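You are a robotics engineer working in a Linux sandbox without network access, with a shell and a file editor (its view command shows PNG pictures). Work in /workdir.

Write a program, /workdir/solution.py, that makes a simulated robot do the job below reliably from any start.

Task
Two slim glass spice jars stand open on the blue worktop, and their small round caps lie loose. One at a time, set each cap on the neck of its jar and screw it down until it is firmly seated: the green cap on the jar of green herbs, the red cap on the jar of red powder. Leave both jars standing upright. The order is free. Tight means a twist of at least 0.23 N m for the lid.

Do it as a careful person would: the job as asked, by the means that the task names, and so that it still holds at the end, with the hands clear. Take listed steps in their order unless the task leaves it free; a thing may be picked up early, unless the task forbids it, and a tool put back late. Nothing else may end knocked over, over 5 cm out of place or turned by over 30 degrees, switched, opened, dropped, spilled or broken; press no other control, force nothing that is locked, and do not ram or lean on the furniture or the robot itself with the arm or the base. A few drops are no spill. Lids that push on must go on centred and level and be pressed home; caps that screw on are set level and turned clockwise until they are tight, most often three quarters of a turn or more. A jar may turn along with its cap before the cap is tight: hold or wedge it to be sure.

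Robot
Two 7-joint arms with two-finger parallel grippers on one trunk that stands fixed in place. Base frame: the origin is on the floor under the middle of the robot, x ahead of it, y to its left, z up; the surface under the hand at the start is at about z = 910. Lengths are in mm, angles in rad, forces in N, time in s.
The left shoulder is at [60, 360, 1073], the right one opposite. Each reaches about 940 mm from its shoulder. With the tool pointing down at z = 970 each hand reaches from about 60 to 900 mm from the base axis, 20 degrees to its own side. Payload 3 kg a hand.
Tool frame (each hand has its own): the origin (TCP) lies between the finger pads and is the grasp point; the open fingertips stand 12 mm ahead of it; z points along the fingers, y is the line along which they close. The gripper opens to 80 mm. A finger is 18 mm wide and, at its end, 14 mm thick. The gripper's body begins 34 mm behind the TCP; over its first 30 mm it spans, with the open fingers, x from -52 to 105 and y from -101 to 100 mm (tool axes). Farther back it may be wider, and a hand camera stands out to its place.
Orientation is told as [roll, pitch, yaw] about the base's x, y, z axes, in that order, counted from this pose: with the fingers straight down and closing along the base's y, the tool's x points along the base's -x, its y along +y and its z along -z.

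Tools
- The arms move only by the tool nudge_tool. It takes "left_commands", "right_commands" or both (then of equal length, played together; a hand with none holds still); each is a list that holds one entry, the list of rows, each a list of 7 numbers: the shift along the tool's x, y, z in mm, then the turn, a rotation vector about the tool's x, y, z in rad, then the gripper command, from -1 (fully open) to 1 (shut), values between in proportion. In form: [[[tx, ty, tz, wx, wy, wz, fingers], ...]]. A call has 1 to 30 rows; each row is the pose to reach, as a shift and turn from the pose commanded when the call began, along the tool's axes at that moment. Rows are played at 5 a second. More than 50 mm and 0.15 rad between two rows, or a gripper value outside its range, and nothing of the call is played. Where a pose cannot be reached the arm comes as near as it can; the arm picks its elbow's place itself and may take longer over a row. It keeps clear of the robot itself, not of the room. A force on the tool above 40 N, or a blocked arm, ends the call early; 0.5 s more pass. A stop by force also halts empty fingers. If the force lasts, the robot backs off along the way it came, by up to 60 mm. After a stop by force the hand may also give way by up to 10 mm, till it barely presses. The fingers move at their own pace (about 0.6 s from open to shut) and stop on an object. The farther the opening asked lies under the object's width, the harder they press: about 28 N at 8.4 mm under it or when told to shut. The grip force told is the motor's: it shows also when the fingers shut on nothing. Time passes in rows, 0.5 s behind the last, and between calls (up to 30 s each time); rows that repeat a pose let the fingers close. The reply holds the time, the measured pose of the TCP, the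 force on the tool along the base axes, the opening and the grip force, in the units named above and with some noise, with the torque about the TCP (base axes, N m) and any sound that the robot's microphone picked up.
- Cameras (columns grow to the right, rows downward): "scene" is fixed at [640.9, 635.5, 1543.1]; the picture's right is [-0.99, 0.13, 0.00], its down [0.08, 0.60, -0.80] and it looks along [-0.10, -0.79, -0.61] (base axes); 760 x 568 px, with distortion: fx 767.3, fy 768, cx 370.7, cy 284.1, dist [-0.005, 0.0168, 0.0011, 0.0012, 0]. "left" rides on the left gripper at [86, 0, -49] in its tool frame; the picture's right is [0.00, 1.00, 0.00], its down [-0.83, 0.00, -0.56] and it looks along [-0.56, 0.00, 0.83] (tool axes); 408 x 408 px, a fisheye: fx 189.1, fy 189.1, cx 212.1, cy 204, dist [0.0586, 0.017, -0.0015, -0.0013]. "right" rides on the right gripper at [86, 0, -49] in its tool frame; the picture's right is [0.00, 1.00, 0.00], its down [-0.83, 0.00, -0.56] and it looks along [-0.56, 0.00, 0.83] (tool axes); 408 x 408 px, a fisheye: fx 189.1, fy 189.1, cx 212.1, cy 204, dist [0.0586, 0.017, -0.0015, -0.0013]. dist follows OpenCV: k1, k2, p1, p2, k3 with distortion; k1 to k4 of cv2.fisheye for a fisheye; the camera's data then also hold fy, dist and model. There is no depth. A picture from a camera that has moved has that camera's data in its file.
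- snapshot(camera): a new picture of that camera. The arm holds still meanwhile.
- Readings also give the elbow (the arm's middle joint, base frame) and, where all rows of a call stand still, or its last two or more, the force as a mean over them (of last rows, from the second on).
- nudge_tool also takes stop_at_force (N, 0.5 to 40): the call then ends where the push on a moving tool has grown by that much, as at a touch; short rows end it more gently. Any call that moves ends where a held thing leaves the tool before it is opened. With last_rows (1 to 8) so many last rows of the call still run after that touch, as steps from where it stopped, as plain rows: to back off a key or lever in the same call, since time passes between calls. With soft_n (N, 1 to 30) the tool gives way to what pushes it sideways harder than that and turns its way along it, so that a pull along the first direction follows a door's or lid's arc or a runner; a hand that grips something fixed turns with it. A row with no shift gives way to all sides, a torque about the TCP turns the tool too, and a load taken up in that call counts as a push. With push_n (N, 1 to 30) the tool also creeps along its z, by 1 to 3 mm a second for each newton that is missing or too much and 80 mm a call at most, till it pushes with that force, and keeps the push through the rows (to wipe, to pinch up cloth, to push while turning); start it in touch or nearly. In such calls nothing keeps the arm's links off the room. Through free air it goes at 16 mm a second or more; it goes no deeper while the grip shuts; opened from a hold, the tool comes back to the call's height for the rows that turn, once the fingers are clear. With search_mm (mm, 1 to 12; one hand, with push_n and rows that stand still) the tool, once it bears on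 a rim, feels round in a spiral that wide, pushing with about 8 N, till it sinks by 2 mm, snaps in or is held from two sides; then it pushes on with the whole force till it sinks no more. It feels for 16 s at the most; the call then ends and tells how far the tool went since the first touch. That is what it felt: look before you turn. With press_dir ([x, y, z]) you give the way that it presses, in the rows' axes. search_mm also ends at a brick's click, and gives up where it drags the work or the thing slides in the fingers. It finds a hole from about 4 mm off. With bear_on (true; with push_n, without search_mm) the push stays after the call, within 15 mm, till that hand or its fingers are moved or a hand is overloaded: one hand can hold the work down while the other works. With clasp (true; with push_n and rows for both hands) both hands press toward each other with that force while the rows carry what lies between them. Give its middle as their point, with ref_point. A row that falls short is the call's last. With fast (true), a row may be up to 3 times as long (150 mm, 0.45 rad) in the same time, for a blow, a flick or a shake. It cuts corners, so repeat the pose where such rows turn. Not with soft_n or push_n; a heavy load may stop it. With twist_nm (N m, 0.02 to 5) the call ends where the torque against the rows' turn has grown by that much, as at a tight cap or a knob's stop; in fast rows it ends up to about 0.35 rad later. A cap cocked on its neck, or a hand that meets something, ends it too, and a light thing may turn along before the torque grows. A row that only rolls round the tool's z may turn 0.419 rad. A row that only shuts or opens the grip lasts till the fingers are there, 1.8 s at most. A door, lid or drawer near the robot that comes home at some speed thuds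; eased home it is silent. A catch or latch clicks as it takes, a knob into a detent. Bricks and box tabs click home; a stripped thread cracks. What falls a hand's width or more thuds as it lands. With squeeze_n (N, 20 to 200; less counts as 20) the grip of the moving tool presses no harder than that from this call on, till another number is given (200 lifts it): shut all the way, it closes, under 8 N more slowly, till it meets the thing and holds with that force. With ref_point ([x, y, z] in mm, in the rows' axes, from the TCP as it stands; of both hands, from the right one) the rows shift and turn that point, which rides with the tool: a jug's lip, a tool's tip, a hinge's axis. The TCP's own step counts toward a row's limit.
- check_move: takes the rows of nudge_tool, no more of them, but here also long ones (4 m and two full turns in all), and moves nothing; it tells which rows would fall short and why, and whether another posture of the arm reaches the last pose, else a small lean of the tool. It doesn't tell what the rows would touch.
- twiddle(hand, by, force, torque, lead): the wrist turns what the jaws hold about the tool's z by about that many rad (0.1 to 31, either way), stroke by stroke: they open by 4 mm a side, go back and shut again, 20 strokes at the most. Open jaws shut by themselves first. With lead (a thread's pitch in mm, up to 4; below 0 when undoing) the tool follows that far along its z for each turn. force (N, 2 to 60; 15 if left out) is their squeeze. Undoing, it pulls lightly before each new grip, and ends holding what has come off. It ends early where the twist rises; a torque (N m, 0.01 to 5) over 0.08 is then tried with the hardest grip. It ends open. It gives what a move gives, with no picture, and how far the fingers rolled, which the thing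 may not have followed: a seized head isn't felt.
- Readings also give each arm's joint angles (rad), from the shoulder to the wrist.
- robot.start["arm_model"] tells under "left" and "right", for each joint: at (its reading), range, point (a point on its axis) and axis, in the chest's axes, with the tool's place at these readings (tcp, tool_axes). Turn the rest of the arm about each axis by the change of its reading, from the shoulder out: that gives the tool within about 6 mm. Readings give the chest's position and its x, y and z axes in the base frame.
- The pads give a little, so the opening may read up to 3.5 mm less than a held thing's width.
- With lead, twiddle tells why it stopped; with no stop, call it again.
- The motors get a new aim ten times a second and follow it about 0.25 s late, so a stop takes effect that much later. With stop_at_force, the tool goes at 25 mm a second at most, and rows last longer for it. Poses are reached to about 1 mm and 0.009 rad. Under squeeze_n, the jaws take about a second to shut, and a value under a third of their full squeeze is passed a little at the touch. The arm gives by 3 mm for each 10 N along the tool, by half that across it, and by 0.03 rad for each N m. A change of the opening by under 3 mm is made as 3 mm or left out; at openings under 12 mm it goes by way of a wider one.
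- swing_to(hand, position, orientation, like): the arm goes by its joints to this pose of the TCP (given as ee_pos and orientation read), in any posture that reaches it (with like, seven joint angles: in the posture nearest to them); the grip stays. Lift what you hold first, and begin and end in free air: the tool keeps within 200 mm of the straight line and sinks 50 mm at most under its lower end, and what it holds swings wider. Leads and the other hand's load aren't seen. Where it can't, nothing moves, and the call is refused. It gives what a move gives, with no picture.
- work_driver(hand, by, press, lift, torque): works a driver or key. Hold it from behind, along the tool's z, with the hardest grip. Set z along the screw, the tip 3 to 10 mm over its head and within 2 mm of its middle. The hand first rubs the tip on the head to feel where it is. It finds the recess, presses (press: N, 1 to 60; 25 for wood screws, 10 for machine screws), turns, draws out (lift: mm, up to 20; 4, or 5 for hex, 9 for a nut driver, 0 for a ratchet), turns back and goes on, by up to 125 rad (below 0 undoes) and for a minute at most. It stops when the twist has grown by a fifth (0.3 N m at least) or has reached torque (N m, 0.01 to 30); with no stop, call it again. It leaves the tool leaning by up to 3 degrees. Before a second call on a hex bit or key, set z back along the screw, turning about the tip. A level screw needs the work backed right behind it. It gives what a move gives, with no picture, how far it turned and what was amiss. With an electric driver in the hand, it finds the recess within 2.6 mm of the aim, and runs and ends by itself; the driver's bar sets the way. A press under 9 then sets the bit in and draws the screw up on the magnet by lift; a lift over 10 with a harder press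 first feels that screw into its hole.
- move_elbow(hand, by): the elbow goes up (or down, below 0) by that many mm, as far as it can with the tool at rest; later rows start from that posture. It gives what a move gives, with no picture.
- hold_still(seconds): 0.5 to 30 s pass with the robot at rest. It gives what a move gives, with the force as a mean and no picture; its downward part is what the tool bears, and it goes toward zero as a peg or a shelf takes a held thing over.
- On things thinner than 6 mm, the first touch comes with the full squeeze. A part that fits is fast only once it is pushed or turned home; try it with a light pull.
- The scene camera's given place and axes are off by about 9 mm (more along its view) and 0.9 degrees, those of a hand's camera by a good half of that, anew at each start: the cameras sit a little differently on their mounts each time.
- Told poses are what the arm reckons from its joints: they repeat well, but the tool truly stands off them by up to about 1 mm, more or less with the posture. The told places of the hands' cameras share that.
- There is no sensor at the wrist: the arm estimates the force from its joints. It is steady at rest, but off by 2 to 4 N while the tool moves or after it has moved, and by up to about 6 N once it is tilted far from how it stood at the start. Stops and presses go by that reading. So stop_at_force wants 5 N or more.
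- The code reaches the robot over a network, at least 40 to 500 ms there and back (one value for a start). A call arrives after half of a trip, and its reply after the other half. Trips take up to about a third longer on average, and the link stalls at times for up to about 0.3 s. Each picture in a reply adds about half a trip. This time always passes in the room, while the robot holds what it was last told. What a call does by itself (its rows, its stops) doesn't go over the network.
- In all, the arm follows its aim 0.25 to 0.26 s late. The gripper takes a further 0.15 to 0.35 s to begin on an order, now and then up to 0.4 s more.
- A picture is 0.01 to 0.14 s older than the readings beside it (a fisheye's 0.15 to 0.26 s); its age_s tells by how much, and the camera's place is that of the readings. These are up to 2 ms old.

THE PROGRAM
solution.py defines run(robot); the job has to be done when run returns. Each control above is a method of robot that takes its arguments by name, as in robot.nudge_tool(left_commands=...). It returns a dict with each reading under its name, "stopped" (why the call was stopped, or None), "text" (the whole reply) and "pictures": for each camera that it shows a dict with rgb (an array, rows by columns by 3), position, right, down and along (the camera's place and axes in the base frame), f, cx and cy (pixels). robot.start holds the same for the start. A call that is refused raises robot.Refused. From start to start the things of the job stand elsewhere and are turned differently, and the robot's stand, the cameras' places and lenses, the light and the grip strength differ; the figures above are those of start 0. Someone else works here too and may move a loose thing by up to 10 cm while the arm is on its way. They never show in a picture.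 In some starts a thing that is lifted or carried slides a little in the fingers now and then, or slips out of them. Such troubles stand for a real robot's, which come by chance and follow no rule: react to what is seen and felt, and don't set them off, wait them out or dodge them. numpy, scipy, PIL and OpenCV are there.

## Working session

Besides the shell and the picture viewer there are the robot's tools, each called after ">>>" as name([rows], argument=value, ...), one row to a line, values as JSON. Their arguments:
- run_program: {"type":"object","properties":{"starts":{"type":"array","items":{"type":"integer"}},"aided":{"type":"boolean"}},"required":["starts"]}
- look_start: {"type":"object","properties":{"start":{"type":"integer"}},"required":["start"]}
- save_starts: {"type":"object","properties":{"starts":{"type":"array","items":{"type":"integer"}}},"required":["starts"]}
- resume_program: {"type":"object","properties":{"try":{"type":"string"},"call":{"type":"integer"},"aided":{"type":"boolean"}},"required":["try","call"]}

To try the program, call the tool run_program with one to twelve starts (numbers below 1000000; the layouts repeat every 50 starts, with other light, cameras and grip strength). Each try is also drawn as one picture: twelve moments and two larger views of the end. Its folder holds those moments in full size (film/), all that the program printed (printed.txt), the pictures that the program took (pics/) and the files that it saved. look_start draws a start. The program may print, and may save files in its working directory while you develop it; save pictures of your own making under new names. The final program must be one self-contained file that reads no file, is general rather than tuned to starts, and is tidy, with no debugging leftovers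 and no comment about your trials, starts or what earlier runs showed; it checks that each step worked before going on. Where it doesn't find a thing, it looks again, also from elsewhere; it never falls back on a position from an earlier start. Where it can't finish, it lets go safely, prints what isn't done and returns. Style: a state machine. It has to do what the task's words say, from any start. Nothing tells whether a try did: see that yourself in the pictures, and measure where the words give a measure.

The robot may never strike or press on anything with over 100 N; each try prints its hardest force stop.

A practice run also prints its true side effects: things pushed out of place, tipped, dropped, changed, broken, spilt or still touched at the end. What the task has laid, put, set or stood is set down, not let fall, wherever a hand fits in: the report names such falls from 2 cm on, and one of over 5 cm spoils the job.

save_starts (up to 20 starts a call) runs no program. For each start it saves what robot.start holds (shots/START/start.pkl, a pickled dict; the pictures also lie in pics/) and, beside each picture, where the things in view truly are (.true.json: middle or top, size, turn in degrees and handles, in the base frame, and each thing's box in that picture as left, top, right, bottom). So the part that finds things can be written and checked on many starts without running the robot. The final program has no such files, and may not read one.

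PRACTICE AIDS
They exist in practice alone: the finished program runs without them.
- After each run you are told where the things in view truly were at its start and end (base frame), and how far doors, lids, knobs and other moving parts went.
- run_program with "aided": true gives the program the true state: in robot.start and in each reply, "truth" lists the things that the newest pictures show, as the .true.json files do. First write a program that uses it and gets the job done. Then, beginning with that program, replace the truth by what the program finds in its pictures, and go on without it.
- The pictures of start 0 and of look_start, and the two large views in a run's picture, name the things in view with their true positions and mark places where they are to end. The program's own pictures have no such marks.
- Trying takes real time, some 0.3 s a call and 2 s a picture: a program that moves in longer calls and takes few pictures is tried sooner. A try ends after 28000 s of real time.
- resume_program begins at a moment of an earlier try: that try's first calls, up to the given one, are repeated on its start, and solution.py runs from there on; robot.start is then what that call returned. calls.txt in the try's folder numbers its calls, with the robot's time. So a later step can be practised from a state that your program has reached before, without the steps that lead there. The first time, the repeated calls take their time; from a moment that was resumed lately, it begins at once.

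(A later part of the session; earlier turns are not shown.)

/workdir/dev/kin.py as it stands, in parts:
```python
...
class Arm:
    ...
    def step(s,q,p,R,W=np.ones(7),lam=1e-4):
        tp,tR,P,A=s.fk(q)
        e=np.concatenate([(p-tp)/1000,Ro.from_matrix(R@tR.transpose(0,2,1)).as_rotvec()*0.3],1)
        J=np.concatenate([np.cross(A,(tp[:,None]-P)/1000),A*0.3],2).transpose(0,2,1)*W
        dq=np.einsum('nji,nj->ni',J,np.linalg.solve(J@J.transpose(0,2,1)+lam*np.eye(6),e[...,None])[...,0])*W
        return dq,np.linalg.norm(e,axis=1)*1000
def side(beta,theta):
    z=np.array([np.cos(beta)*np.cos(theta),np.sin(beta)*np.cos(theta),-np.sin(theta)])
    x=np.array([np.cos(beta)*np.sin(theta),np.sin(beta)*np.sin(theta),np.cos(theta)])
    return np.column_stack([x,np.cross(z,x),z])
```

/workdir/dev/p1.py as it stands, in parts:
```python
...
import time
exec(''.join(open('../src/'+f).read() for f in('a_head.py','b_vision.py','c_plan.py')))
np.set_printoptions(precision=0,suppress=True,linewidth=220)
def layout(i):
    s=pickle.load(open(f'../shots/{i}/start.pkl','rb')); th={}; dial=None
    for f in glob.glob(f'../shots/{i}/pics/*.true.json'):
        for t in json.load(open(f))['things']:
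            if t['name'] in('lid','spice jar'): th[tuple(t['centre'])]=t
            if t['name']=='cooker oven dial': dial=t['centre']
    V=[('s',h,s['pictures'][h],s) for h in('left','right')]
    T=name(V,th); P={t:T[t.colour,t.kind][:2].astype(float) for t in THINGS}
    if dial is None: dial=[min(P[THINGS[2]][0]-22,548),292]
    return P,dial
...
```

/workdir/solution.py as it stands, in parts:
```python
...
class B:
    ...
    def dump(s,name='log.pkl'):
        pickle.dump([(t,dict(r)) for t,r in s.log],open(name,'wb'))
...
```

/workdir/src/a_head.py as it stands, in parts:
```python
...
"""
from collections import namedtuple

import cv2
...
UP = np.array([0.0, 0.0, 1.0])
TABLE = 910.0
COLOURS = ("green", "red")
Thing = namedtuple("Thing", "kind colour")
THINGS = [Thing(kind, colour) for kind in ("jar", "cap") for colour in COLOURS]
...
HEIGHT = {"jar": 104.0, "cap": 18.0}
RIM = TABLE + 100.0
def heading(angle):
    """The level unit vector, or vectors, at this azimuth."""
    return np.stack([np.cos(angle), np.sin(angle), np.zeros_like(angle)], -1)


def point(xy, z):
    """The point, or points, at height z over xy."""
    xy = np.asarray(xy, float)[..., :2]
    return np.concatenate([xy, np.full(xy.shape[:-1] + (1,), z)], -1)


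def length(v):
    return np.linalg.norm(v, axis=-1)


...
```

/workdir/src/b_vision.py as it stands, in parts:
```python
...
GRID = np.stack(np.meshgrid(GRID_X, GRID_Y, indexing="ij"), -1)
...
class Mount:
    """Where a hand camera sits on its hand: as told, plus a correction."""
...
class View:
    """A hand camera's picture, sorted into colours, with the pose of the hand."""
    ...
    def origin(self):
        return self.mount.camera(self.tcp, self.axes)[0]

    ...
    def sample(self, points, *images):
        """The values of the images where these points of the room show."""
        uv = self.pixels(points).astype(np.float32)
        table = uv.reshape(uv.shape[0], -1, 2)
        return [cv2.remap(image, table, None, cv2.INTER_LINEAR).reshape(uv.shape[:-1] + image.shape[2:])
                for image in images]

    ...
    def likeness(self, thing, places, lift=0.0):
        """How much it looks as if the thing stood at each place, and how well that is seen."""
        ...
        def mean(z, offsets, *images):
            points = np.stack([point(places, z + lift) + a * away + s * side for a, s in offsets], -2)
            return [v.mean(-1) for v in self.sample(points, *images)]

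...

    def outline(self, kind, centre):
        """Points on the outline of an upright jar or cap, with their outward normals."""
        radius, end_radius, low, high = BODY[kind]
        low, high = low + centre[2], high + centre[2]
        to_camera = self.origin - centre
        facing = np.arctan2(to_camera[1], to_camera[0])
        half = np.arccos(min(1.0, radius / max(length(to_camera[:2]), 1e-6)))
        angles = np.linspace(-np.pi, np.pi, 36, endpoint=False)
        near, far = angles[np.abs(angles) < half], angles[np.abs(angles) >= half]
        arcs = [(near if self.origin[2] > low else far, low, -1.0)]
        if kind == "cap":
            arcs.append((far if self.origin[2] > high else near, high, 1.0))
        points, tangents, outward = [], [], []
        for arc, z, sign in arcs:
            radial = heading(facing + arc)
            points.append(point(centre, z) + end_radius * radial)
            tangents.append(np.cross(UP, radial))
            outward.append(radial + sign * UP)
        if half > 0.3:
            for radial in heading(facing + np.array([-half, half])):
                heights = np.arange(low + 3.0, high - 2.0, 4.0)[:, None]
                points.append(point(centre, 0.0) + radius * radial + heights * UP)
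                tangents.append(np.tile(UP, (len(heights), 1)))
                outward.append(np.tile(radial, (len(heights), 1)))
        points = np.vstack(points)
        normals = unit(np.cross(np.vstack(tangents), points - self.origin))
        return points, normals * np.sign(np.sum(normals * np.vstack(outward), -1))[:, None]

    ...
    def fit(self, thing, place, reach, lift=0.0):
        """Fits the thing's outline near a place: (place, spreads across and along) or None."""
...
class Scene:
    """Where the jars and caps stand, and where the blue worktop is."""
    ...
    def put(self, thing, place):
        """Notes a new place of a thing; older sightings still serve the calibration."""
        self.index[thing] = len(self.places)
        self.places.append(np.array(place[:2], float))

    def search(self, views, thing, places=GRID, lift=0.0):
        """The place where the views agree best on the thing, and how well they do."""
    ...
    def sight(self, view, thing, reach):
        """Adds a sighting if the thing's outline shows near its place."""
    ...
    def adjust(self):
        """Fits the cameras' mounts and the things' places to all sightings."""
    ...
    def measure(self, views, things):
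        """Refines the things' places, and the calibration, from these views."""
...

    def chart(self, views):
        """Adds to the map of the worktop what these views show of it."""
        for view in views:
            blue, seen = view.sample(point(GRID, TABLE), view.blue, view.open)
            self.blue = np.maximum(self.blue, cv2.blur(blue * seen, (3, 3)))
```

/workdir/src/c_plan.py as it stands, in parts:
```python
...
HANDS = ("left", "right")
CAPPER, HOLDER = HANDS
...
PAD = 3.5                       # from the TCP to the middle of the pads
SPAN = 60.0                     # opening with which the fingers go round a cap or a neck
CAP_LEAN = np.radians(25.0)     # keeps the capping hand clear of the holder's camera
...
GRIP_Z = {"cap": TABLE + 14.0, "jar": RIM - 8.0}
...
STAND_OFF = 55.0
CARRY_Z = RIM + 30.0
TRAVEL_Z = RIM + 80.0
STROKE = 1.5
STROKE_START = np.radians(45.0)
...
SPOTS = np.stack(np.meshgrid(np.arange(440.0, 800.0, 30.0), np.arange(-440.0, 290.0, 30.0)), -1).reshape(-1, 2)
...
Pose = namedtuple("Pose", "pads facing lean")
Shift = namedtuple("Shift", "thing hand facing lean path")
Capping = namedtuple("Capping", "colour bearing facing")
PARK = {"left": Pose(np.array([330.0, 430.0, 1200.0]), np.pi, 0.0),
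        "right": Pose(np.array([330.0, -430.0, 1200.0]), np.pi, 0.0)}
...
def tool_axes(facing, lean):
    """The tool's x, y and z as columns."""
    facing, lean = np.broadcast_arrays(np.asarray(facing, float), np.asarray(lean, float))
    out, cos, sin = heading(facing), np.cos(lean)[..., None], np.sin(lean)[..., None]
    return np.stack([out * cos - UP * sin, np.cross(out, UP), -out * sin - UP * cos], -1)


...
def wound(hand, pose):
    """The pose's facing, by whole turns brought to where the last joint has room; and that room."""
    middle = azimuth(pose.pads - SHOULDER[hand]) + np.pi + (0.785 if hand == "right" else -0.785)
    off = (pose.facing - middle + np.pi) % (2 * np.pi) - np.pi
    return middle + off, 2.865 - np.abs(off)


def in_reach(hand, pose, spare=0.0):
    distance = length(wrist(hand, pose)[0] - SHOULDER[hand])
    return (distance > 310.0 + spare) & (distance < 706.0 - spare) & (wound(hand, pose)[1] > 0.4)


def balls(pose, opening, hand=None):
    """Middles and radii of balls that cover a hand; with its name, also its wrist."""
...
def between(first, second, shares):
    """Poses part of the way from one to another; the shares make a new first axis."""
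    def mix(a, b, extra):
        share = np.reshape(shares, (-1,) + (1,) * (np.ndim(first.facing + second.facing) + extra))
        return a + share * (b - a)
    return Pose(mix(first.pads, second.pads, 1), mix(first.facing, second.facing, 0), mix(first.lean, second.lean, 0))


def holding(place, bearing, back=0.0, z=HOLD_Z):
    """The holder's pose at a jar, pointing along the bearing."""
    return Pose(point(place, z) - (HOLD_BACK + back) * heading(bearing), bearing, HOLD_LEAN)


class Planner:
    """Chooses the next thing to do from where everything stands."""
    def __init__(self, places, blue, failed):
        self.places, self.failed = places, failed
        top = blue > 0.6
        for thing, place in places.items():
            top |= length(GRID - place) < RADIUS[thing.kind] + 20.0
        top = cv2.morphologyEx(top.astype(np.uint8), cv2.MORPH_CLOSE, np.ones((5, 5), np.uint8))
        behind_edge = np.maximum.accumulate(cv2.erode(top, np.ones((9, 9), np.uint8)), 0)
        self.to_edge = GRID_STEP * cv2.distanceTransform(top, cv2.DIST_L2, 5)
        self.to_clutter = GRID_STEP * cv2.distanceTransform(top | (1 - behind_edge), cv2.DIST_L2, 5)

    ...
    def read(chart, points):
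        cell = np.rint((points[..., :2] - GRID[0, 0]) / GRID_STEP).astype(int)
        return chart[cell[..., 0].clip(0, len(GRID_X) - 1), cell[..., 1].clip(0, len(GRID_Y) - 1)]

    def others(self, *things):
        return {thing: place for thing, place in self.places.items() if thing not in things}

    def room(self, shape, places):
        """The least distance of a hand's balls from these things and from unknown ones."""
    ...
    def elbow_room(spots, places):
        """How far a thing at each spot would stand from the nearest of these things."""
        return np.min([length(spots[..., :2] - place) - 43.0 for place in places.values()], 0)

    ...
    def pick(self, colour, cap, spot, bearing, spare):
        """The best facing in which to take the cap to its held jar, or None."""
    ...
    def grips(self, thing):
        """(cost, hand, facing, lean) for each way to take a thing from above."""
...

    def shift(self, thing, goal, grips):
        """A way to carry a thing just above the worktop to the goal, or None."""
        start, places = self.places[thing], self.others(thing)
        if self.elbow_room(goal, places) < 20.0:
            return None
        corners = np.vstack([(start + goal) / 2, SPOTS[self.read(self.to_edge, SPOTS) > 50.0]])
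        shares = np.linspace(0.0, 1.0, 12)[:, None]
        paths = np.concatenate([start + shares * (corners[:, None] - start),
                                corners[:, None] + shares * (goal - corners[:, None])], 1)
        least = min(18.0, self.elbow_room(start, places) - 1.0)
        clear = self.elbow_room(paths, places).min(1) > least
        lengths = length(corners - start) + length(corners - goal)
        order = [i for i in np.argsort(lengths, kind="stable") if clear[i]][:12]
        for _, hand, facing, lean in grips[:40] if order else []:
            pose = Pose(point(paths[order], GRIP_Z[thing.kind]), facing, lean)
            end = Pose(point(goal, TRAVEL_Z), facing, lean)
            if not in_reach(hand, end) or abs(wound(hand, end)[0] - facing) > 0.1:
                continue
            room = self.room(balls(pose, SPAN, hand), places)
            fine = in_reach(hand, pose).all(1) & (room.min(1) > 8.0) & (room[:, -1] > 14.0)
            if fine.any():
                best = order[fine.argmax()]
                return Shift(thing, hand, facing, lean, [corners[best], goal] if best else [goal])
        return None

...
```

```bash
cd /workdir/src; python - <<'E'
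s=open('c_plan.py').read()
i=s.index('    def shift(self, thing, goal, grips):')
s=s[:i]+'''    def shift(self, thing, goal):
        """A way to carry a thing just above the worktop to the goal, or None."""
        start, places = self.places[thing], self.others(thing)
        if self.elbow_room(goal, places) < 20.0:
            return None
        corners = np.vstack([(start + goal) / 2, SPOTS[self.read(self.to_edge, SPOTS) > 50.0]])
        shares = np.linspace(0.0, 1.0, 12)[:, None]
        paths = np.concatenate([start + shares * (corners[:, None] - start),
                                corners[:, None] + shares * (goal - corners[:, None])], 1)
        clear = self.elbow_room(paths, places).min(1) > min(18.0, self.elbow_room(start, places) - 1.0)
        lengths = length(corners - start) + length(corners - goal)
        order = [i for i in np.argsort(np.round(lengths), kind="stable") if clear[i]]
        order = order[:2] + order[2:42:5]
        if thing not in self.known_grips:
            self.known_grips[thing] = self.grips(thing)
        for _, hand, facing, lean in self.known_grips[thing] if order else []:
            end = Pose(point(goal, GRIP_Z[thing.kind]), facing, lean)
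            if (not in_reach(hand, end._replace(pads=point(goal, TRAVEL_Z)))
                    or abs(wound(hand, end)[0] - facing) > 0.1 or self.room(balls(end, SPAN, hand), places) < 14.0):
                continue
            pose = end._replace(pads=point(paths[order], GRIP_Z[thing.kind]))
            fine = (in_reach(hand, pose) & (self.room(balls(pose, SPAN, hand), places) > 8.0)).all(1)
            if fine.any():
                best = order[fine.argmax()]
                return Shift(thing, hand, facing, lean, [corners[best], goal] if best else [goal])
        return None

    def after(self, step):
        """A planner for the time after this step."""
        later = copy.copy(self)
        later.known_grips = {}
        later.places = ({**self.places, step.thing: step.path[-1]} if isinstance(step, Shift)
                        else self.others(Thing("cap", step.colour)))
        return later

    def shifts(self, moves):
        """Shifts that take each thing to its goal, in whichever order works, or None."""
        if not moves:
            return []
        for i, (thing, goal) in enumerate(moves):
            first = self.shift(thing, goal)
            rest = first and self.after(first).shifts(moves[:i] + moves[i + 1:])
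            if rest is not None:
                return [first] + rest
        return None

    def plans(self, colour):
        """Yields (cost, steps) that get this cap onto its jar, cheapest first, one for each spot."""
        jar, cap = Thing("jar", colour), Thing("cap", colour)
        holds = self.holds(colour, self.places[jar][None], 0.0)
        holds += [(cost + 200.0 + 0.2 * length(spot - self.places[jar]), spot, bearing)
                  for cost, spot, bearing in self.holds(colour, SPOTS, 8.0) if length(spot - self.places[jar]) > 15.0]
        choices = []
        for cost, spot, bearing in holds:
            choices.append((cost + 0.15 * length(self.places[cap] - spot), spot, bearing, self.places[cap]))
            for place in spot + 120.0 * heading(bearing + np.radians([0.0, -50.0, 50.0]))[:, :2]:
                if self.elbow_room(place, self.others(jar, cap)) > 30.0:
                    choices.append((cost + 200.0 + 0.2 * length(place - self.places[cap]), spot, bearing, place))
        used, misses = set(), 0
        for cost, spot, bearing, place in sorted(choices, key=lambda choice: choice[0]):
            if tuple(spot) in used or misses > 40:
                continue
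            moves = [(thing, goal) for thing, goal in ((jar, spot), (cap, place)) if (self.places[thing] != goal).any()]
            facing = self.pick(colour, place, spot, bearing, 6.0 if moves else 0.0)
            if facing is None:
                continue
            steps = self.shifts(moves)
            misses += steps is None
            if steps is not None:
                used.add(tuple(spot))
                yield cost, steps + [Capping(colour, bearing, facing)]

    def spread(self):
        """A Shift that takes a thing away from the others and from the middle, or None."""
        spots = SPOTS[self.read(self.to_edge, SPOTS) > 60.0]
        choices = []
        for thing, place in self.places.items():
            crowd = {**self.others(thing), None: np.array([560.0, -60.0])}
            gain = np.minimum(self.elbow_room(spots, crowd), 220.0) - self.elbow_room(place, crowd)
            worth = gain + 100.0 * (thing.kind == "jar") - 0.1 * length(spots - place)
            choices += [(w, thing, spot) for w, spot in zip(worth[gain > 30.0], spots[gain > 30.0])]
        ways = (self.shift(thing, spot) for _, thing, spot in sorted(choices, key=lambda choice: -choice[0]))
        return next(filter(None, ways), None)

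    def next_step(self, colours):
        """The first step of the cheapest way to cap the jars of these colours, or None."""
        best, first = np.inf, None
        for colour in colours:
            for cost, steps in islice(self.plans(colour), 14):
                if cost - 125.0 * (len(colours) - 1) > best:
                    break
                later = reduce(Planner.after, steps, self)
                cost += sum(next(later.plans(other), (600.0,))[0] for other in colours if other != colour)
                if cost < best:
                    best, first = cost, steps[0]
        return first or self.spread()

'''
s=s.replace("self.places, self.failed = places, failed","self.places, self.failed, self.known_grips = places, failed, {}")
open('c_plan.py','w').write(s)
s=open('a_head.py').read()
s=s.replace("from collections import namedtuple\n","import copy\nfrom collections import namedtuple\nfrom functools import reduce\nfrom itertools import islice\n")
open('a_head.py','w').write(s)
E
cd ../dev; python p1.py
```

```text
0 2.8 jar r r 210/25 [ 560. -170.] | CAP r b90 f135 | jar g l 120/25 [680. 130.] | CAP g b90 f135
1 1.1 jar r l 90/25 [ 500. -260.] | CAP g b120 f165 | CAP r b90 f105
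2 1.4 cap r r 180/25 [ 680. -140.  699.  151.] | jar r r 135/25 [620. 130. 590. 160.] | CAP r b75 f30 | jar g r 165/25 [ 590. -170.] | CAP g b90 f105
3 0.5 CAP g b120 f165 | CAP r b90 f90
4 2.8 jar r r 180/25 [ 560. -170.] | CAP r b90 f120 | jar g l 60/25 [680. 130.] | CAP g b90 f135
5 2.8 jar r l 150/25 [680. -20.] | CAP r b90 f135 | jar g l 75/25 [590. 100. 530. 130.] | CAP g b75 f90
6 2.2 jar g l 60/25 [ 620. -200.  710.   70.] | CAP g b90 f135 | jar r l 105/25 [ 650. -140.] | CAP r b105 f150
7 2.6 jar r r 165/25 [ 500. -200.] | CAP r b90 f135 | CAP g b105 f150
8 2.8 cap r r 300/25 [710. -20. 618. 147.] | jar r r 150/25 [710.  70.] | CAP r b90 f135 | jar g l 60/25 [ 650. -140.] | CAP g b105 f150
9 2.4 jar g l 180/25 [ 740. -110.  500. -170.] | CAP g b90 f135 | CAP r b90 f135
10 3.4 jar g r 165/25 [560. -20.] | CAP g b60 f60 | jar r r 165/25 [ 650. -260.  530. -230.] | CAP r b90 f75
11 2.2 jar r r 165/25 [ 560. -200.] | jar g l 135/35 [710.  70.] | CAP g b90 f135 | CAP r b90 f135
12 2.4 cap g l 75/25 [768.  91.] | jar g r 195/35 [650.  70.] | CAP g b75 f75 | cap r r 135/25 [689. -72.] | jar r r 150/25 [ 650. -140.] | CAP r b105 f75
13 1.8 cap g l 120/25 [768.  91.] | jar g l 75/25 [650.  70.] | CAP g b60 f75 | cap r r 150/25 [ 620. -200.  719.  -42.] | jar r r 165/25 [ 650. -140.] | CAP r b105 f90
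14 2.0 jar r r 150/25 [680. 100.] | cap r r 180/25 [650. -80. 586. 176.] | CAP r b90 f135 | jar g r 165/25 [ 650. -140.] | CAP g b105 f150
15 4.1 jar g l 105/25 [ 560. -290.  680.   70.] | CAP g b90 f150 | jar r r 150/25 [ 650. -140.] | CAP r b105 f165
16 1.9 jar g l 60/25 [500. -20. 650.  70.] | CAP g b105 f150 | CAP r b90 f90
17 1.9 jar r l 135/25 [ 590. -170.] | CAP r b90 f135 | jar g l 90/25 [620. 130.] | CAP g b105 f120
18 2.2 jar g r 165/25 [710.  70.] | cap g l 75/25 [560. 130. 621. 145.] | CAP g b90 f135 | jar r r 165/25 [ 650. -140.] | cap r r 165/25 [619. -21.] | CAP r b105 f150
19 2.2 jar r r 165/25 [ 530. -230.] | cap g l 90/25 [549.  54.] | CAP g b105 f150 | cap r l 90/25 [ 529. -112.] | CAP r b90 f135
20 2.1 CAP r b105 f150 | jar g l 45/25 [500. 100.] | CAP g b75 f90
21 5.1 cap r l 45/25 [ 530. -110.] | jar r r 195/25 [ 530. -230.] | CAP r b90 f135 | jar g l 120/25 [680.  40.] | CAP g b90 f135
22 1.2 jar r r 165/25 [ 530. -230.] | CAP r b90 f150 | CAP g b120 f165
23 2.7 jar g l 30/25 [530. -20.] | CAP g b60 f60 | cap r r 195/25 [689. -72.] | jar r r 165/25 [ 650. -140.] | CAP r b105 f105
24 1.2 jar r l 60/25 [ 530. -230.] | CAP r b90 f75 | CAP g b105 f150
25 2.8 jar r l 45/25 [ 500. -260.] | CAP r b90 f105 | jar g r 180/25 [680. -20.] | CAP g b90 f135
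26 5.2 cap r l 150/25 [ 468. -123.] | jar r l 120/25 [ 560. -200.] | jar g l 45/25 [710.  70.] | CAP g b90 f135 | CAP r b90 f135
27 1.9 jar r r 165/25 [ 650. -290.  650.  -80.] | CAP r b105 f150 | CAP g b90 f135
28 1.6 cap g l 45/25 [699. 211.] | jar g l 105/25 [590. 160.] | jar r r 165/25 [ 650. -140.] | CAP r b105 f135 | CAP g b75 f60
29 2.8 cap r l 45/25 [ 530. -110.] | jar r r 165/25 [ 530. -230.] | CAP r b90 f90 | jar g l 150/25 [650. -20.] | cap g l 90/25 [540.  29.] | CAP g b105 f150
30 1.2 cap r l 165/10 [ 680. -110.  802.  147.] | jar r r 180/25 [710.  70.] | CAP r b90 f90 | jar g l 45/25 [ 620. -110.] | CAP g b90 f150
31 2.8 jar r r 225/25 [ 560. -200.] | CAP r b90 f105 | jar g l 150/25 [710.  70.] | CAP g b90 f135
32 3.2 jar r r 165/25 [ 650. -140.  530. -170.] | cap r r 360/25 [ 639. -119.] | CAP r b90 f60 | jar g r 225/25 [ 650. -140.] | CAP g b105 f135
33 1.9 jar g r 165/25 [710.  70.] | cap g l 120/25 [617. 149.] | CAP g b90 f135 | cap r l 60/25 [589. -54.] | jar r l 90/25 [ 650. -140.] | CAP r b105 f150
34 4.6 cap r r 300/25 [ 560. -110.  541.  -89.] | jar r r 165/25 [ 650. -140.] | CAP r b105 f135 | jar g l 15/25 [ 500. -110.] | CAP g b75 f105
35 2.8 jar g l 120/25 [680.  10.] | CAP g b90 f135 | jar r r 165/25 [ 560. -200.] | CAP r b90 f135
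36 1.7 jar g l 45/25 [620. -50. 680.  40.] | cap g l 150/25 [588. 115.] | CAP g b90 f135 | cap r l 75/25 [589. -54.] | jar r l 60/25 [ 590. -140.] | CAP r b90 f75
37 2.2 jar r l 135/25 [ 590. -170.] | CAP r b90 f135 | jar g l 75/25 [620. 130.] | CAP g b105 f120
38 2.6 jar r r 180/25 [ 560. -200.] | jar g l 90/25 [710.  70.] | CAP g b90 f135 | CAP r b90 f135
39 1.3 jar g l 105/25 [680. 130.] | CAP g b90 f135 | CAP r b90 f135
```

```bash
cd /workdir/src; cat > d_arms.py <<'E'

# --------------------------------------------------------------------- moving

FINGERS_DOWN = np.diag([-1.0, 1.0, -1.0])
SHUT = 0.0


class Trouble(Exception):
    """A step didn't work out; the hands have to be cleared and the scene looked at anew."""


class Arms:
    """The two arms, moved from pose to pose."""

    def __init__(self, robot):
        self.robot, self.now = robot, robot.start
        self.facing = dict.fromkeys(HANDS, np.pi)
        self.opening = dict.fromkeys(HANDS, 80.0)
        self.mounts = {hand: Mount(robot.start["pictures"][hand], self.frame(hand)[1]) for hand in HANDS}
        self.failed = []

    def frame(self, hand):
        axes = Rotation.from_euler("xyz", self.now[hand + "_orientation"]).as_matrix() @ FINGERS_DOWN
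        return np.array(self.now[hand + "_ee_pos"], float), axes

    def pose(self, hand):
        tcp, axes = self.frame(hand)
        turn = (np.arctan2(axes[0, 1], -axes[1, 1]) - self.facing[hand] + np.pi) % (2 * np.pi) - np.pi
        return Pose(tcp + PAD * axes[:, 2], self.facing[hand] + turn, np.arctan2(-axes[2, 0], -axes[2, 2]))

    def width(self, hand):
        return self.now[hand + "_width"]

    def view(self, hand, picture=None):
        picture = picture or self.robot.snapshot(camera=hand)["pictures"][hand]
        return View(picture, self.mounts[hand], *self.frame(hand), self.width(hand))

    def play(self, hand, rows, **options):
        """Plays rows of shifts and turns; tells whether the call was stopped."""
        command = 1.0 - self.opening[hand] / 40.0
        rows = [[float(v) for v in row] + [command] for row in rows]
        try:
            self.now = self.robot.nudge_tool(**{hand + "_commands": [rows]}, **options)
        except self.robot.Refused as refusal:
            raise Trouble(f"a move of the {hand} hand was refused: {refusal}") from None
        self.facing[hand] = self.pose(hand).facing
        return bool(self.now["stopped"])

    def still(self, hand, count, **options):
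        return self.play(hand, np.zeros((count, 6)), **options)

    def fingers(self, hand, opening):
        if opening != self.opening[hand]:
            self.opening[hand] = opening
            self.still(hand, 1)

    def downward(self, hand):
        """Straight down, in the tool's axes."""
        return [float(v) for v in -self.frame(hand)[1][2]]

    def move(self, hand, goal, step=40.0, **options):
        """Goes straight to a pose; tells whether it was stopped on the way."""
        start = self.pose(hand)
        turn = np.hypot(goal.facing - start.facing, goal.lean - start.lean)
        count = int(max(length(goal.pads - start.pads) / step, turn / 0.11)) + 1
        calls = int(max(count / 28.0, turn / 2.0)) + 1
        for shares in np.array_split(np.arange(1, count + 1) / count, calls):
            way = between(start, goal, shares)
            tcp, axes = self.frame(hand)
            aims = tool_axes(way.facing, way.lean)
            shifts = (way.pads - PAD * aims[:, :, 2] - tcp) @ axes
            if self.play(hand, np.hstack([shifts, Rotation.from_matrix(axes.T @ aims).as_rotvec()]), **options):
                return True
        return False

    def go(self, hand, goal, step=40.0, within=3.0, **options):
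        """Goes to a pose and makes sure that the hand got there."""
        for _ in range(2):
            if self.move(hand, goal, step, **options):
                break
            now = self.pose(hand)
            if length(now.pads - goal.pads) < within and abs(now.facing - goal.facing) + abs(now.lean - goal.lean) < 0.03:
                return
        else:
            if length(now.pads - goal.pads) < 3.0 and abs(now.facing - goal.facing) + abs(now.lean - goal.lean) < 0.05:
                return
        self.failed.append((hand, goal))
        raise Trouble(f"the {hand} hand didn't get to its place: {self.now['stopped'] or 'out of reach'}")

    def height(self, hand, z, step=40.0, **options):
        """Goes straight up or down; tells whether it was stopped on the way."""
        pose = self.pose(hand)
        return self.move(hand, pose._replace(pads=point(pose.pads, z)), step, **options)

    def travel(self, hand, goal):
        """Goes to a pose over the top of everything."""
        if self.pose(hand).pads[2] < TRAVEL_Z - 35.0:
            self.height(hand, TRAVEL_Z - 30.0)
        self.go(hand, goal)

    def park(self, hand):
        if length(self.pose(hand).pads - PARK[hand].pads) > 10.0:
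            self.travel(hand, PARK[hand])

E
cat > e_job.py <<'E'

# ------------------------------------------------------------------- the job

# Where the hands look from: hand, place and facings in degrees. The later ones are for what is still missing.
STATIONS = [("left", (550.0, 70.0), (225, 135, 45)), ("right", (600.0, -220.0), (135, 225, 315)),
            ("right", (700.0, -400.0), (120, 210, 300)), ("left", (700.0, 200.0), (240, 150, 60)),
            ("right", (440.0, -330.0), (120, 210, 300)), ("left", (440.0, 180.0), (240, 150, 60))]
LOOK_Z = TABLE + 260.0
WIDTHS = {"cap": (35.5, 40.0), "neck": (29.5, 36.5), "body": (39.0, 45.0)}
SEATED = RIM - 14.0 - TABLE     # how far above the worktop a tight cap's lower edge is
TWIST = 0.5


class Job:
    """The state machine: each state does one step, checks it and returns the next state."""

    def __init__(self, robot):
        self.arms = Arms(robot)
        self.scene = Scene(self.arms.mounts.values())
        self.views = [self.arms.view(hand, robot.start["pictures"][hand]) for hand in HANDS]
        self.open = list(COLOURS)
        self.step = None
        self.troubles = 0
        self.shifts = 0
        self.carried_from = None

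    def run(self):
        state = self.survey
        while state:
            try:
                state = state()
            except Trouble as trouble:
                print(f"{state.__name__}: {trouble}")
                self.troubles += 1
                state = self.recover if self.troubles <= 15 else None
        print("Not screwed on: " + " and ".join(self.open) if self.open else "Both caps are on tight.")

    # Looking

    def wanted(self):
        return [thing for thing in THINGS if thing.kind == "jar" or thing.colour in self.open]

    def survey(self):
        """Finds everything anew, from more stations while something is missing."""
        views, self.views = self.views, []
        for number, (hand, place, facings) in enumerate(STATIONS):
            self.arms.park(other(hand))
            for facing in np.radians(facings):
                self.arms.travel(hand, Pose(point(place, LOOK_Z), facing, 0.0))
                views.append(self.arms.view(hand))
            if number:
                missing = self.scene.find(views, self.wanted())
                if not missing:
                    return self.choose
        print("Not found: " + ", ".join(f"the {thing.colour} {thing.kind}" for thing in missing))
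        return self.leave

    def confirm(self, hand, thing):
        """Looks once more at the thing and at what stands around; returns the thing's place."""
        view = self.arms.view(hand)
        for known in self.scene.index:
            if view.bare(known, self.scene[known]):
                raise Trouble(f"the {known.colour} {known.kind} is no longer where it was")
        if not self.scene.check(view, thing):
            raise Trouble(f"the {thing.colour} {thing.kind} doesn't show where it should")
        return self.scene[thing]

    def grip(self, hand, part):
        self.arms.fingers(hand, SHUT)
        self.feel(hand, part)

    def feel(self, hand, part):
        low, high = WIDTHS[part]
        if not low < self.arms.width(hand) < high:
            raise Trouble(f"the {hand} hand doesn't hold the {part}: its opening is {self.arms.width(hand):.1f}")

    def part(self, thing):
        """What the fingers take a thing by from above."""
        return "neck" if thing.kind == "jar" and thing.colour in self.open else "cap"

    def take(self, hand, thing, facing, lean):
        """Grips a thing from above."""
        def over(z):
            return Pose(point(self.scene[thing], z), facing, lean)

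        z = GRIP_Z[thing.kind]
        self.arms.opening[hand] = SPAN
        self.arms.travel(hand, over(TRAVEL_Z if in_reach(hand, over(TRAVEL_Z)) else TRAVEL_Z - 30.0))
        self.confirm(hand, thing)
        self.arms.go(hand, over(z + 45.0 if thing.kind == "cap" else z + 30.0), 20.0, stop_at_force=8)
        self.confirm(hand, thing)
        self.arms.go(hand, over(z + 12.0), 5.0, stop_at_force=8)
        self.arms.go(hand, over(z), 4.0, within=0.8, stop_at_force=8)
        self.grip(hand, self.part(thing))

    def set_down(self, hand, z):
        """Lowers what the hand holds till it stands on the worktop, and lets go."""
        self.arms.height(hand, z - 3.0, 1.5, stop_at_force=5)
        self.arms.fingers(hand, SPAN)

    # States

    def choose(self):
        if not self.open or self.shifts > 14:
            return self.leave
        places = {thing: self.scene[thing] for thing in self.scene.index}
        self.step = Planner(places, self.scene.blue, self.arms.failed).next_step(self.open)
        if self.step is None:
            raise Trouble("no way found to get at the jars and caps")
        return self.shift if isinstance(self.step, Shift) else self.hold_jar

    def shift(self):
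        """Carries a jar or a cap, just above the worktop, to a better place."""
        thing, hand, facing, lean, path = self.step
        self.shifts += 1
        self.arms.park(other(hand))
        self.take(hand, thing, facing, lean)
        z = self.arms.pose(hand).pads[2]
        self.arms.height(hand, z + 5.0, 2.5)
        for place in path:
            self.arms.go(hand, Pose(point(place, z + 5.0), facing, lean), 12.0)
            self.feel(hand, self.part(thing))
        self.arms.view(hand)
        self.set_down(hand, z)
        self.scene.put(thing, self.arms.pose(hand).pads)
        self.arms.height(hand, TRAVEL_Z)
        self.confirm(hand, thing)
        return self.choose

    def hold_jar(self):
        """The holder grips the jar's body from the side."""
        jar, bearing = Thing("jar", self.step.colour), self.step.bearing
        for hand in HANDS:
            self.arms.park(hand)
        self.arms.opening[HOLDER] = 80.0
        self.arms.go(HOLDER, holding(self.scene[jar], bearing, STAND_OFF, TRAVEL_Z + 10.0))
        self.arms.go(HOLDER, holding(self.confirm(HOLDER, jar), bearing, STAND_OFF), 10.0, stop_at_force=10)
        self.arms.go(HOLDER, holding(self.confirm(HOLDER, jar), bearing), 8.0, within=0.8, stop_at_force=10)
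        self.grip(HOLDER, "body")
        pads, ahead = self.arms.pose(HOLDER).pads[:2], heading(bearing)[:2]
        self.scene.put(jar, pads + ahead * ((self.scene[jar] - pads) @ ahead))
        return self.fetch_cap

    def fetch_cap(self):
        """The capper takes the cap and brings it over the neck."""
        colour, bearing, facing = self.step
        cap = Thing("cap", colour)
        self.take(CAPPER, cap, facing, CAP_LEAN)
        self.carried_from = pose = self.arms.pose(CAPPER)
        self.ahead = (self.scene[cap] - pose.pads[:2]) @ heading(facing)[:2]
        self.below = pose.pads[2] - TABLE
        self.arms.view(CAPPER)
        self.arms.height(CAPPER, CARRY_Z, 25.0)
        self.feel(CAPPER, "cap")
        self.arms.view(CAPPER)
        self.arms.go(CAPPER, self.over_neck(16.0), 25.0)
        self.feel(CAPPER, "cap")
        self.arms.view(CAPPER)
        return self.set_on

    def over_neck(self, height, aside=0.0):
        """The capper's pose with the cap's lower edge this far above the jar's rim."""
        facing = self.step.bearing + STROKE_START
        axis = point(self.scene[Thing("jar", self.step.colour)] + aside, RIM + height + self.below)
        return Pose(axis - self.ahead * heading(facing), facing, CAP_LEAN)

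    def set_on(self):
        """Lowers the cap till it has sunk over the neck, feeling for the way in if it lands on the rim."""
        def sunk():
            return RIM + self.below - self.arms.pose(CAPPER).pads[2]

        along = heading(self.step.bearing + STROKE_START / 2)[:2]
        for aside in (0.0, 4.0, -4.0):
            self.arms.go(CAPPER, self.over_neck(5.0, aside * along), 5.0, within=0.6)
            self.arms.height(CAPPER, RIM + self.below - 16.0, 3.0, stop_at_force=6)
            if sunk() < 8.5:
                self.arms.still(CAPPER, 3, push_n=8, search_mm=5, press_dir=self.arms.downward(CAPPER))
            self.feel(CAPPER, "cap")
            if sunk() > 8.5:
                return self.screw
            self.arms.height(CAPPER, RIM + self.below + 5.0, 5.0)
        raise Trouble("the cap doesn't go over the neck")

    def turn(self, angle, step):
        """Turns the cap clockwise under a light push: (angle turned, whether the twist stopped it)."""
        before, down = self.arms.pose(CAPPER), np.array(self.arms.downward(CAPPER))
        axis = [0.0, 0.0, PAD] + self.ahead * heading(before.facing) @ self.arms.frame(CAPPER)[1]
        rows = [[0, 0, 0, *(a * down)] for a in np.linspace(0.0, angle, int(np.ceil(abs(angle) / step)) + 1)[1:]]
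        self.arms.play(CAPPER, rows, ref_point=axis.tolist(), push_n=6, press_dir=down.tolist(), twist_nm=TWIST)
        return before.facing - self.arms.pose(CAPPER).facing, "torque" in (self.arms.now["stopped"] or "")

    def let_go_of_cap(self):
        self.arms.still(CAPPER, 4, push_n=1, press_dir=self.arms.downward(CAPPER))
        self.arms.fingers(CAPPER, SPAN)

    def screw(self):
        """Turns the cap stroke by stroke till the twist stops it twice in the same place."""
        start = self.arms.pose(CAPPER)
        axis = start.pads + self.ahead * heading(start.facing)
        self.carried_from = None
        total = 0.0
        while total < 15.0:
            angle, stopped = self.turn(STROKE, 0.1 if total < 2.5 else 0.05)
            total += angle
            if stopped:
                angle, stopped = self.turn(0.3, 0.025)
                total += angle
                if stopped:
                    print("total", total, angle)
                    return self.release
            self.let_go_of_cap()
            self.ahead = 0.0
            self.arms.go(CAPPER, Pose(axis - min(0.57 * total, 3.0) * UP, start.facing, CAP_LEAN), within=0.8)
            self.grip(CAPPER, "cap")
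            self.feel(HOLDER, "body")
        raise Trouble("the cap doesn't get tight")

    def release(self):
        """Lets go of the cap, then of the jar."""
        colour = self.step.colour
        self.let_go_of_cap()
        self.arms.view(CAPPER)
        self.arms.height(CAPPER, TRAVEL_Z - 20.0)
        self.arms.view(CAPPER)
        self.open.remove(colour)
        del self.scene.index[Thing("cap", colour)]
        self.clear_hands()
        return self.choose

    def clear_hands(self):
        """Puts down what is carried, lets go and takes both hands out of the way."""
        if self.carried_from is not None and self.arms.opening[CAPPER] == SHUT and self.arms.width(CAPPER) > 10.0:
            home = self.carried_from
            self.arms.height(CAPPER, CARRY_Z, 10.0)
            self.arms.move(CAPPER, home._replace(pads=point(home.pads, CARRY_Z)), 25.0)
            self.arms.height(CAPPER, home.pads[2] + 10.0, 10.0, stop_at_force=6)
            self.set_down(CAPPER, home.pads[2])
        self.carried_from = None
        for hand in HANDS:
            pose = self.arms.pose(hand)
            if pose.lean < -1.0 and pose.pads[2] < TRAVEL_Z:
                self.arms.fingers(hand, 80.0)
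                self.arms.move(hand, pose._replace(pads=pose.pads - STAND_OFF * heading(pose.facing)), 15.0)
                self.arms.view(hand)
                self.arms.height(hand, TRAVEL_Z + 10.0)
            elif self.arms.opening[hand] == SHUT:
                self.arms.fingers(hand, SPAN)
            self.arms.park(hand)

    def recover(self):
        self.clear_hands()
        return self.survey

    def leave(self):
        self.clear_hands()


def other(hand):
    return HANDS[1 - HANDS.index(hand)]


def run(robot):
    Job(robot).run()
E
python - <<'E'
s=open('b_vision.py').read()
s=s.replace('''    def outline(self, kind, centre):''','''    def bare(self, thing, place):
        """Whether the worktop shows where the thing should stand."""
        centre = point(place, TABLE + min(HEIGHT[thing.kind] / 2, 30.0))
        blue, seen = self.sample((centre + 7.0 * heading(np.arange(6.0)))[None], self.blue, self.open)
        near = length(centre - self.origin) < 450.0
        steep = length(place - self.origin[:2]) < 0.4 * (self.origin[2] - TABLE) and thing.kind == "jar"
        return near and not steep and seen.min() > 0.9 and blue.mean() > 0.85

    def outline(self, kind, centre):''')
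s=s.replace('''    def chart(self, views):
        """Adds to the map of the worktop what these views show of it."""
        for view in views:
            blue, seen = view.sample(point(GRID, TABLE), view.blue, view.open)
            self.blue = np.maximum(self.blue, cv2.blur(blue * seen, (3, 3)))
''','''    def find(self, views, things):
        """Finds the things anew in these views and charts the worktop; returns those not found."""
        self.index = {}
        for thing in things:
            place, score = self.search(views, thing)
            if score > 0.42:
                self.put(thing, place)
        found = self.measure(views, list(self.index))
        for view in views:
            blue, seen = view.sample(point(GRID, TABLE), view.blue, view.open)
            self.blue = np.maximum(self.blue, cv2.blur(blue * seen, (3, 3)))
        return [thing for thing in things if thing not in found]

    def check(self, view, thing):
        """Whether the view shows the thing where it is believed to be; refines its place if so."""
        found = view.fit(thing, self[thing], 7.0)
        if found is None:
            return view.likeness(thing, self[thing][None, None])[0].item() > 0.5
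        if length(found[0] - self[thing]) > 4.0 + 2.0 * max(found[1]):
            return False
        self.sight(view, thing, 5.0)
        self.adjust()
        return True
''')
open('b_vision.py','w').write(s)
E
cat > ../dev/harness.py <<'E'


# ---- development harness
import pickle, sys, traceback
class Spy:
    def __init__(s, r):
        s.r, s.start, s.Refused, s.log = r, r.start, r.Refused, [('start', {}, dict(r.start), [], {})]
        s.job = None
    def __getattr__(s, name):
        f = getattr(s.r, name)
        def call(**k):
            rep = f(**k)
            fr, st = sys._getframe(1), []
            while fr: st.append(fr.f_code.co_name); fr = fr.f_back
            j = s.job; extra = {}
            if j: extra = dict(places={tuple(t): j.scene[t].copy() for t in j.scene.index}, mounts=[m.error.copy() for m in j.scene.mounts], step=repr(j.step), open=list(j.open), opening=dict(j.arms.opening))
            s.log.append((name, k, dict(rep), st[:st.index('run')][::-1], extra))
            return rep
        return call
def run(robot):
    spy = Spy(robot)
    try:
        spy.job = Job(spy); spy.job.run()
    finally:
        for e in spy.log:
            if 'pictures' in e[2]: e[2]['pictures'] = {c: p for c, p in e[2]['pictures'].items() if c != 'scene'}
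        pickle.dump(spy.log, open('log.pkl', 'wb'))
E
cat > ../dev/mk.sh <<'E'
cd /workdir; cat src/a_head.py src/b_vision.py src/c_plan.py src/d_arms.py src/e_job.py > dev/sol.py
if [ "$1" = final ]; then cp dev/sol.py solution.py; else cat dev/sol.py dev/harness.py > solution.py; fi
python -c "import ast;ast.parse(open('/workdir/solution.py').read())"; wc -l solution.py
E
sh ../dev/mk.sh
```

```text
1041 solution.py
```

>>> run_program(starts=[0,3], aided=true)

```text
start 0: the program ran to its end; ended at 488 s after 229 calls; force stops 0; side effects: none; picture: runs/012_start0/film.png
truly, at the start (base frame, mm): spice jar middle [798.0, 105.0, 960.0], turned -117.0 degrees; spice jar middle [765.0, 32.0, 960.0], turned 79.0 degrees; lid middle [570.0, -41.0, 919.0], turned -90.0 degrees; lid middle [570.0, 159.0, 919.0], turned -90.0 degrees; cooker oven dial middle [498.0, 342.0, 857.0], turned to 0.0 degrees (shut 0.0, open 260.0); red canister lid middle [1000.0, -361.0, 1065.0], turned -90.0 degrees; corner drawer middle [655.0, -285.0, 770.0], slid to 0.0 (shut 0.0, open 380.0); cooker front right knob middle [498.0, 473.0, 857.0], turned to 180.0 degrees (shut 180.0, open 0.0); red canister middle [1000.0, -361.0, 990.0], turned -90.0 degrees
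truly, at the end (base frame, mm): spice jar middle [703.0, 84.0, 960.0], turned -122.0 degrees; spice jar middle [652.0, -79.0, 960.0], turned 73.0 degrees; batter bowl middle [427.0, -711.0, 978.0], turned -66.0 degrees; cooker front right knob middle [498.0, 473.0, 857.0], turned to 180.0 degrees (shut 180.0, open 0.0); cooker oven dial middle [498.0, 342.0, 857.0], turned to 0.0 degrees (shut 0.0, open 260.0); cooker back right knob middle [498.0, 604.0, 857.0], turned to 180.0 degrees (shut 180.0, open 0.0)
truly, parts that move: cooker oven dial turns from 0 (shut) to 260 (open) degrees: 0 at the start, 0 to 0 on the way, 0 at the end; corner drawer slides from 0 (shut) to 380 (open) mm: 0 at the start, 0 to 0 on the way, 0 at the end; cooker front right knob turns from 180 (shut) to 0 (open) degrees: 180 at the start, 180 to 180 on the way, 180 at the end; cooker-side drawer slides from 0 (shut) to 380 (open) mm: 0 at the start, 0 to 0 on the way, 0 at the end; cooker back right knob turns from 180 (shut) to 0 (open) degrees: 180 at the start, 180 to 180 on the way, 180 at the end
shift: the green cap doesn't show where it should
shift: the green jar doesn't show where it should
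total 4.914770557606985 0.032983737349705944
total 4.830298592793765 0.038432273658241645
Both caps are on tight.

start 3: the program ran to its end; ended at 441 s after 226 calls; force stops 1, the hardest at 40 N; side effects: spice was pushed out of place; picture: runs/012_start3/film.png
truly, at the start (base frame, mm): spice jar middle [547.0, -54.0, 960.0], turned -154.0 degrees; spice jar middle [490.0, -267.0, 960.0], turned 178.0 degrees; lid middle [467.0, -180.0, 919.0], turned -90.0 degrees; lid middle [467.0, 20.0, 919.0], turned -90.0 degrees; batter bowl middle [377.0, -711.0, 978.0], turned -66.0 degrees
truly, at the end (base frame, mm): spice jar middle [647.0, 187.0, 960.0], turned -165.0 degrees; spice jar middle [652.0, -141.0, 960.0], turned 177.0 degrees; batter bowl middle [377.0, -711.0, 978.0], turned -66.0 degrees; cooker front right knob middle [448.0, 473.0, 857.0], turned to 180.0 degrees (shut 180.0, open 0.0); cooker oven dial middle [448.0, 342.0, 857.0], turned to 0.0 degrees (shut 0.0, open 260.0); lid middle [647.0, 187.0, 1004.0], turned 34.0 degrees
truly, parts that move: cooker-side drawer slides from 0 (shut) to 380 (open) mm: 0 at the start, 0 to 0 on the way, 0 at the end; cooker oven dial turns from 0 (shut) to 260 (open) degrees: 0 at the start, 0 to 0 on the way, 0 at the end; cooker front right knob turns from 180 (shut) to 0 (open) degrees: 180 at the start, 180 to 180 on the way, 180 at the end; corner drawer slides from 0 (shut) to 380 (open) mm: 0 at the start, 0 to 0 on the way, 0 at the end; cooker back right knob turns from 180 (shut) to 0 (open) degrees: 180 at the start, 180 to 180 on the way, 180 at the end; microwave timer dial turns from 0 (shut) to 270 (open) degrees: 0 at the start, 0 to 0 on the way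, 0 at the end; microwave power dial turns from -60 (shut) to 60 (open) degrees: 60 at the start, 60 to 60 on the way, 60 at the end
total 4.926811085193556 0.14115080734984398
shift: the red jar doesn't show where it should
choose: no way found to get at the jars and caps
total 4.742821121077638 0.15700181667991764
Both caps are on tight.
```

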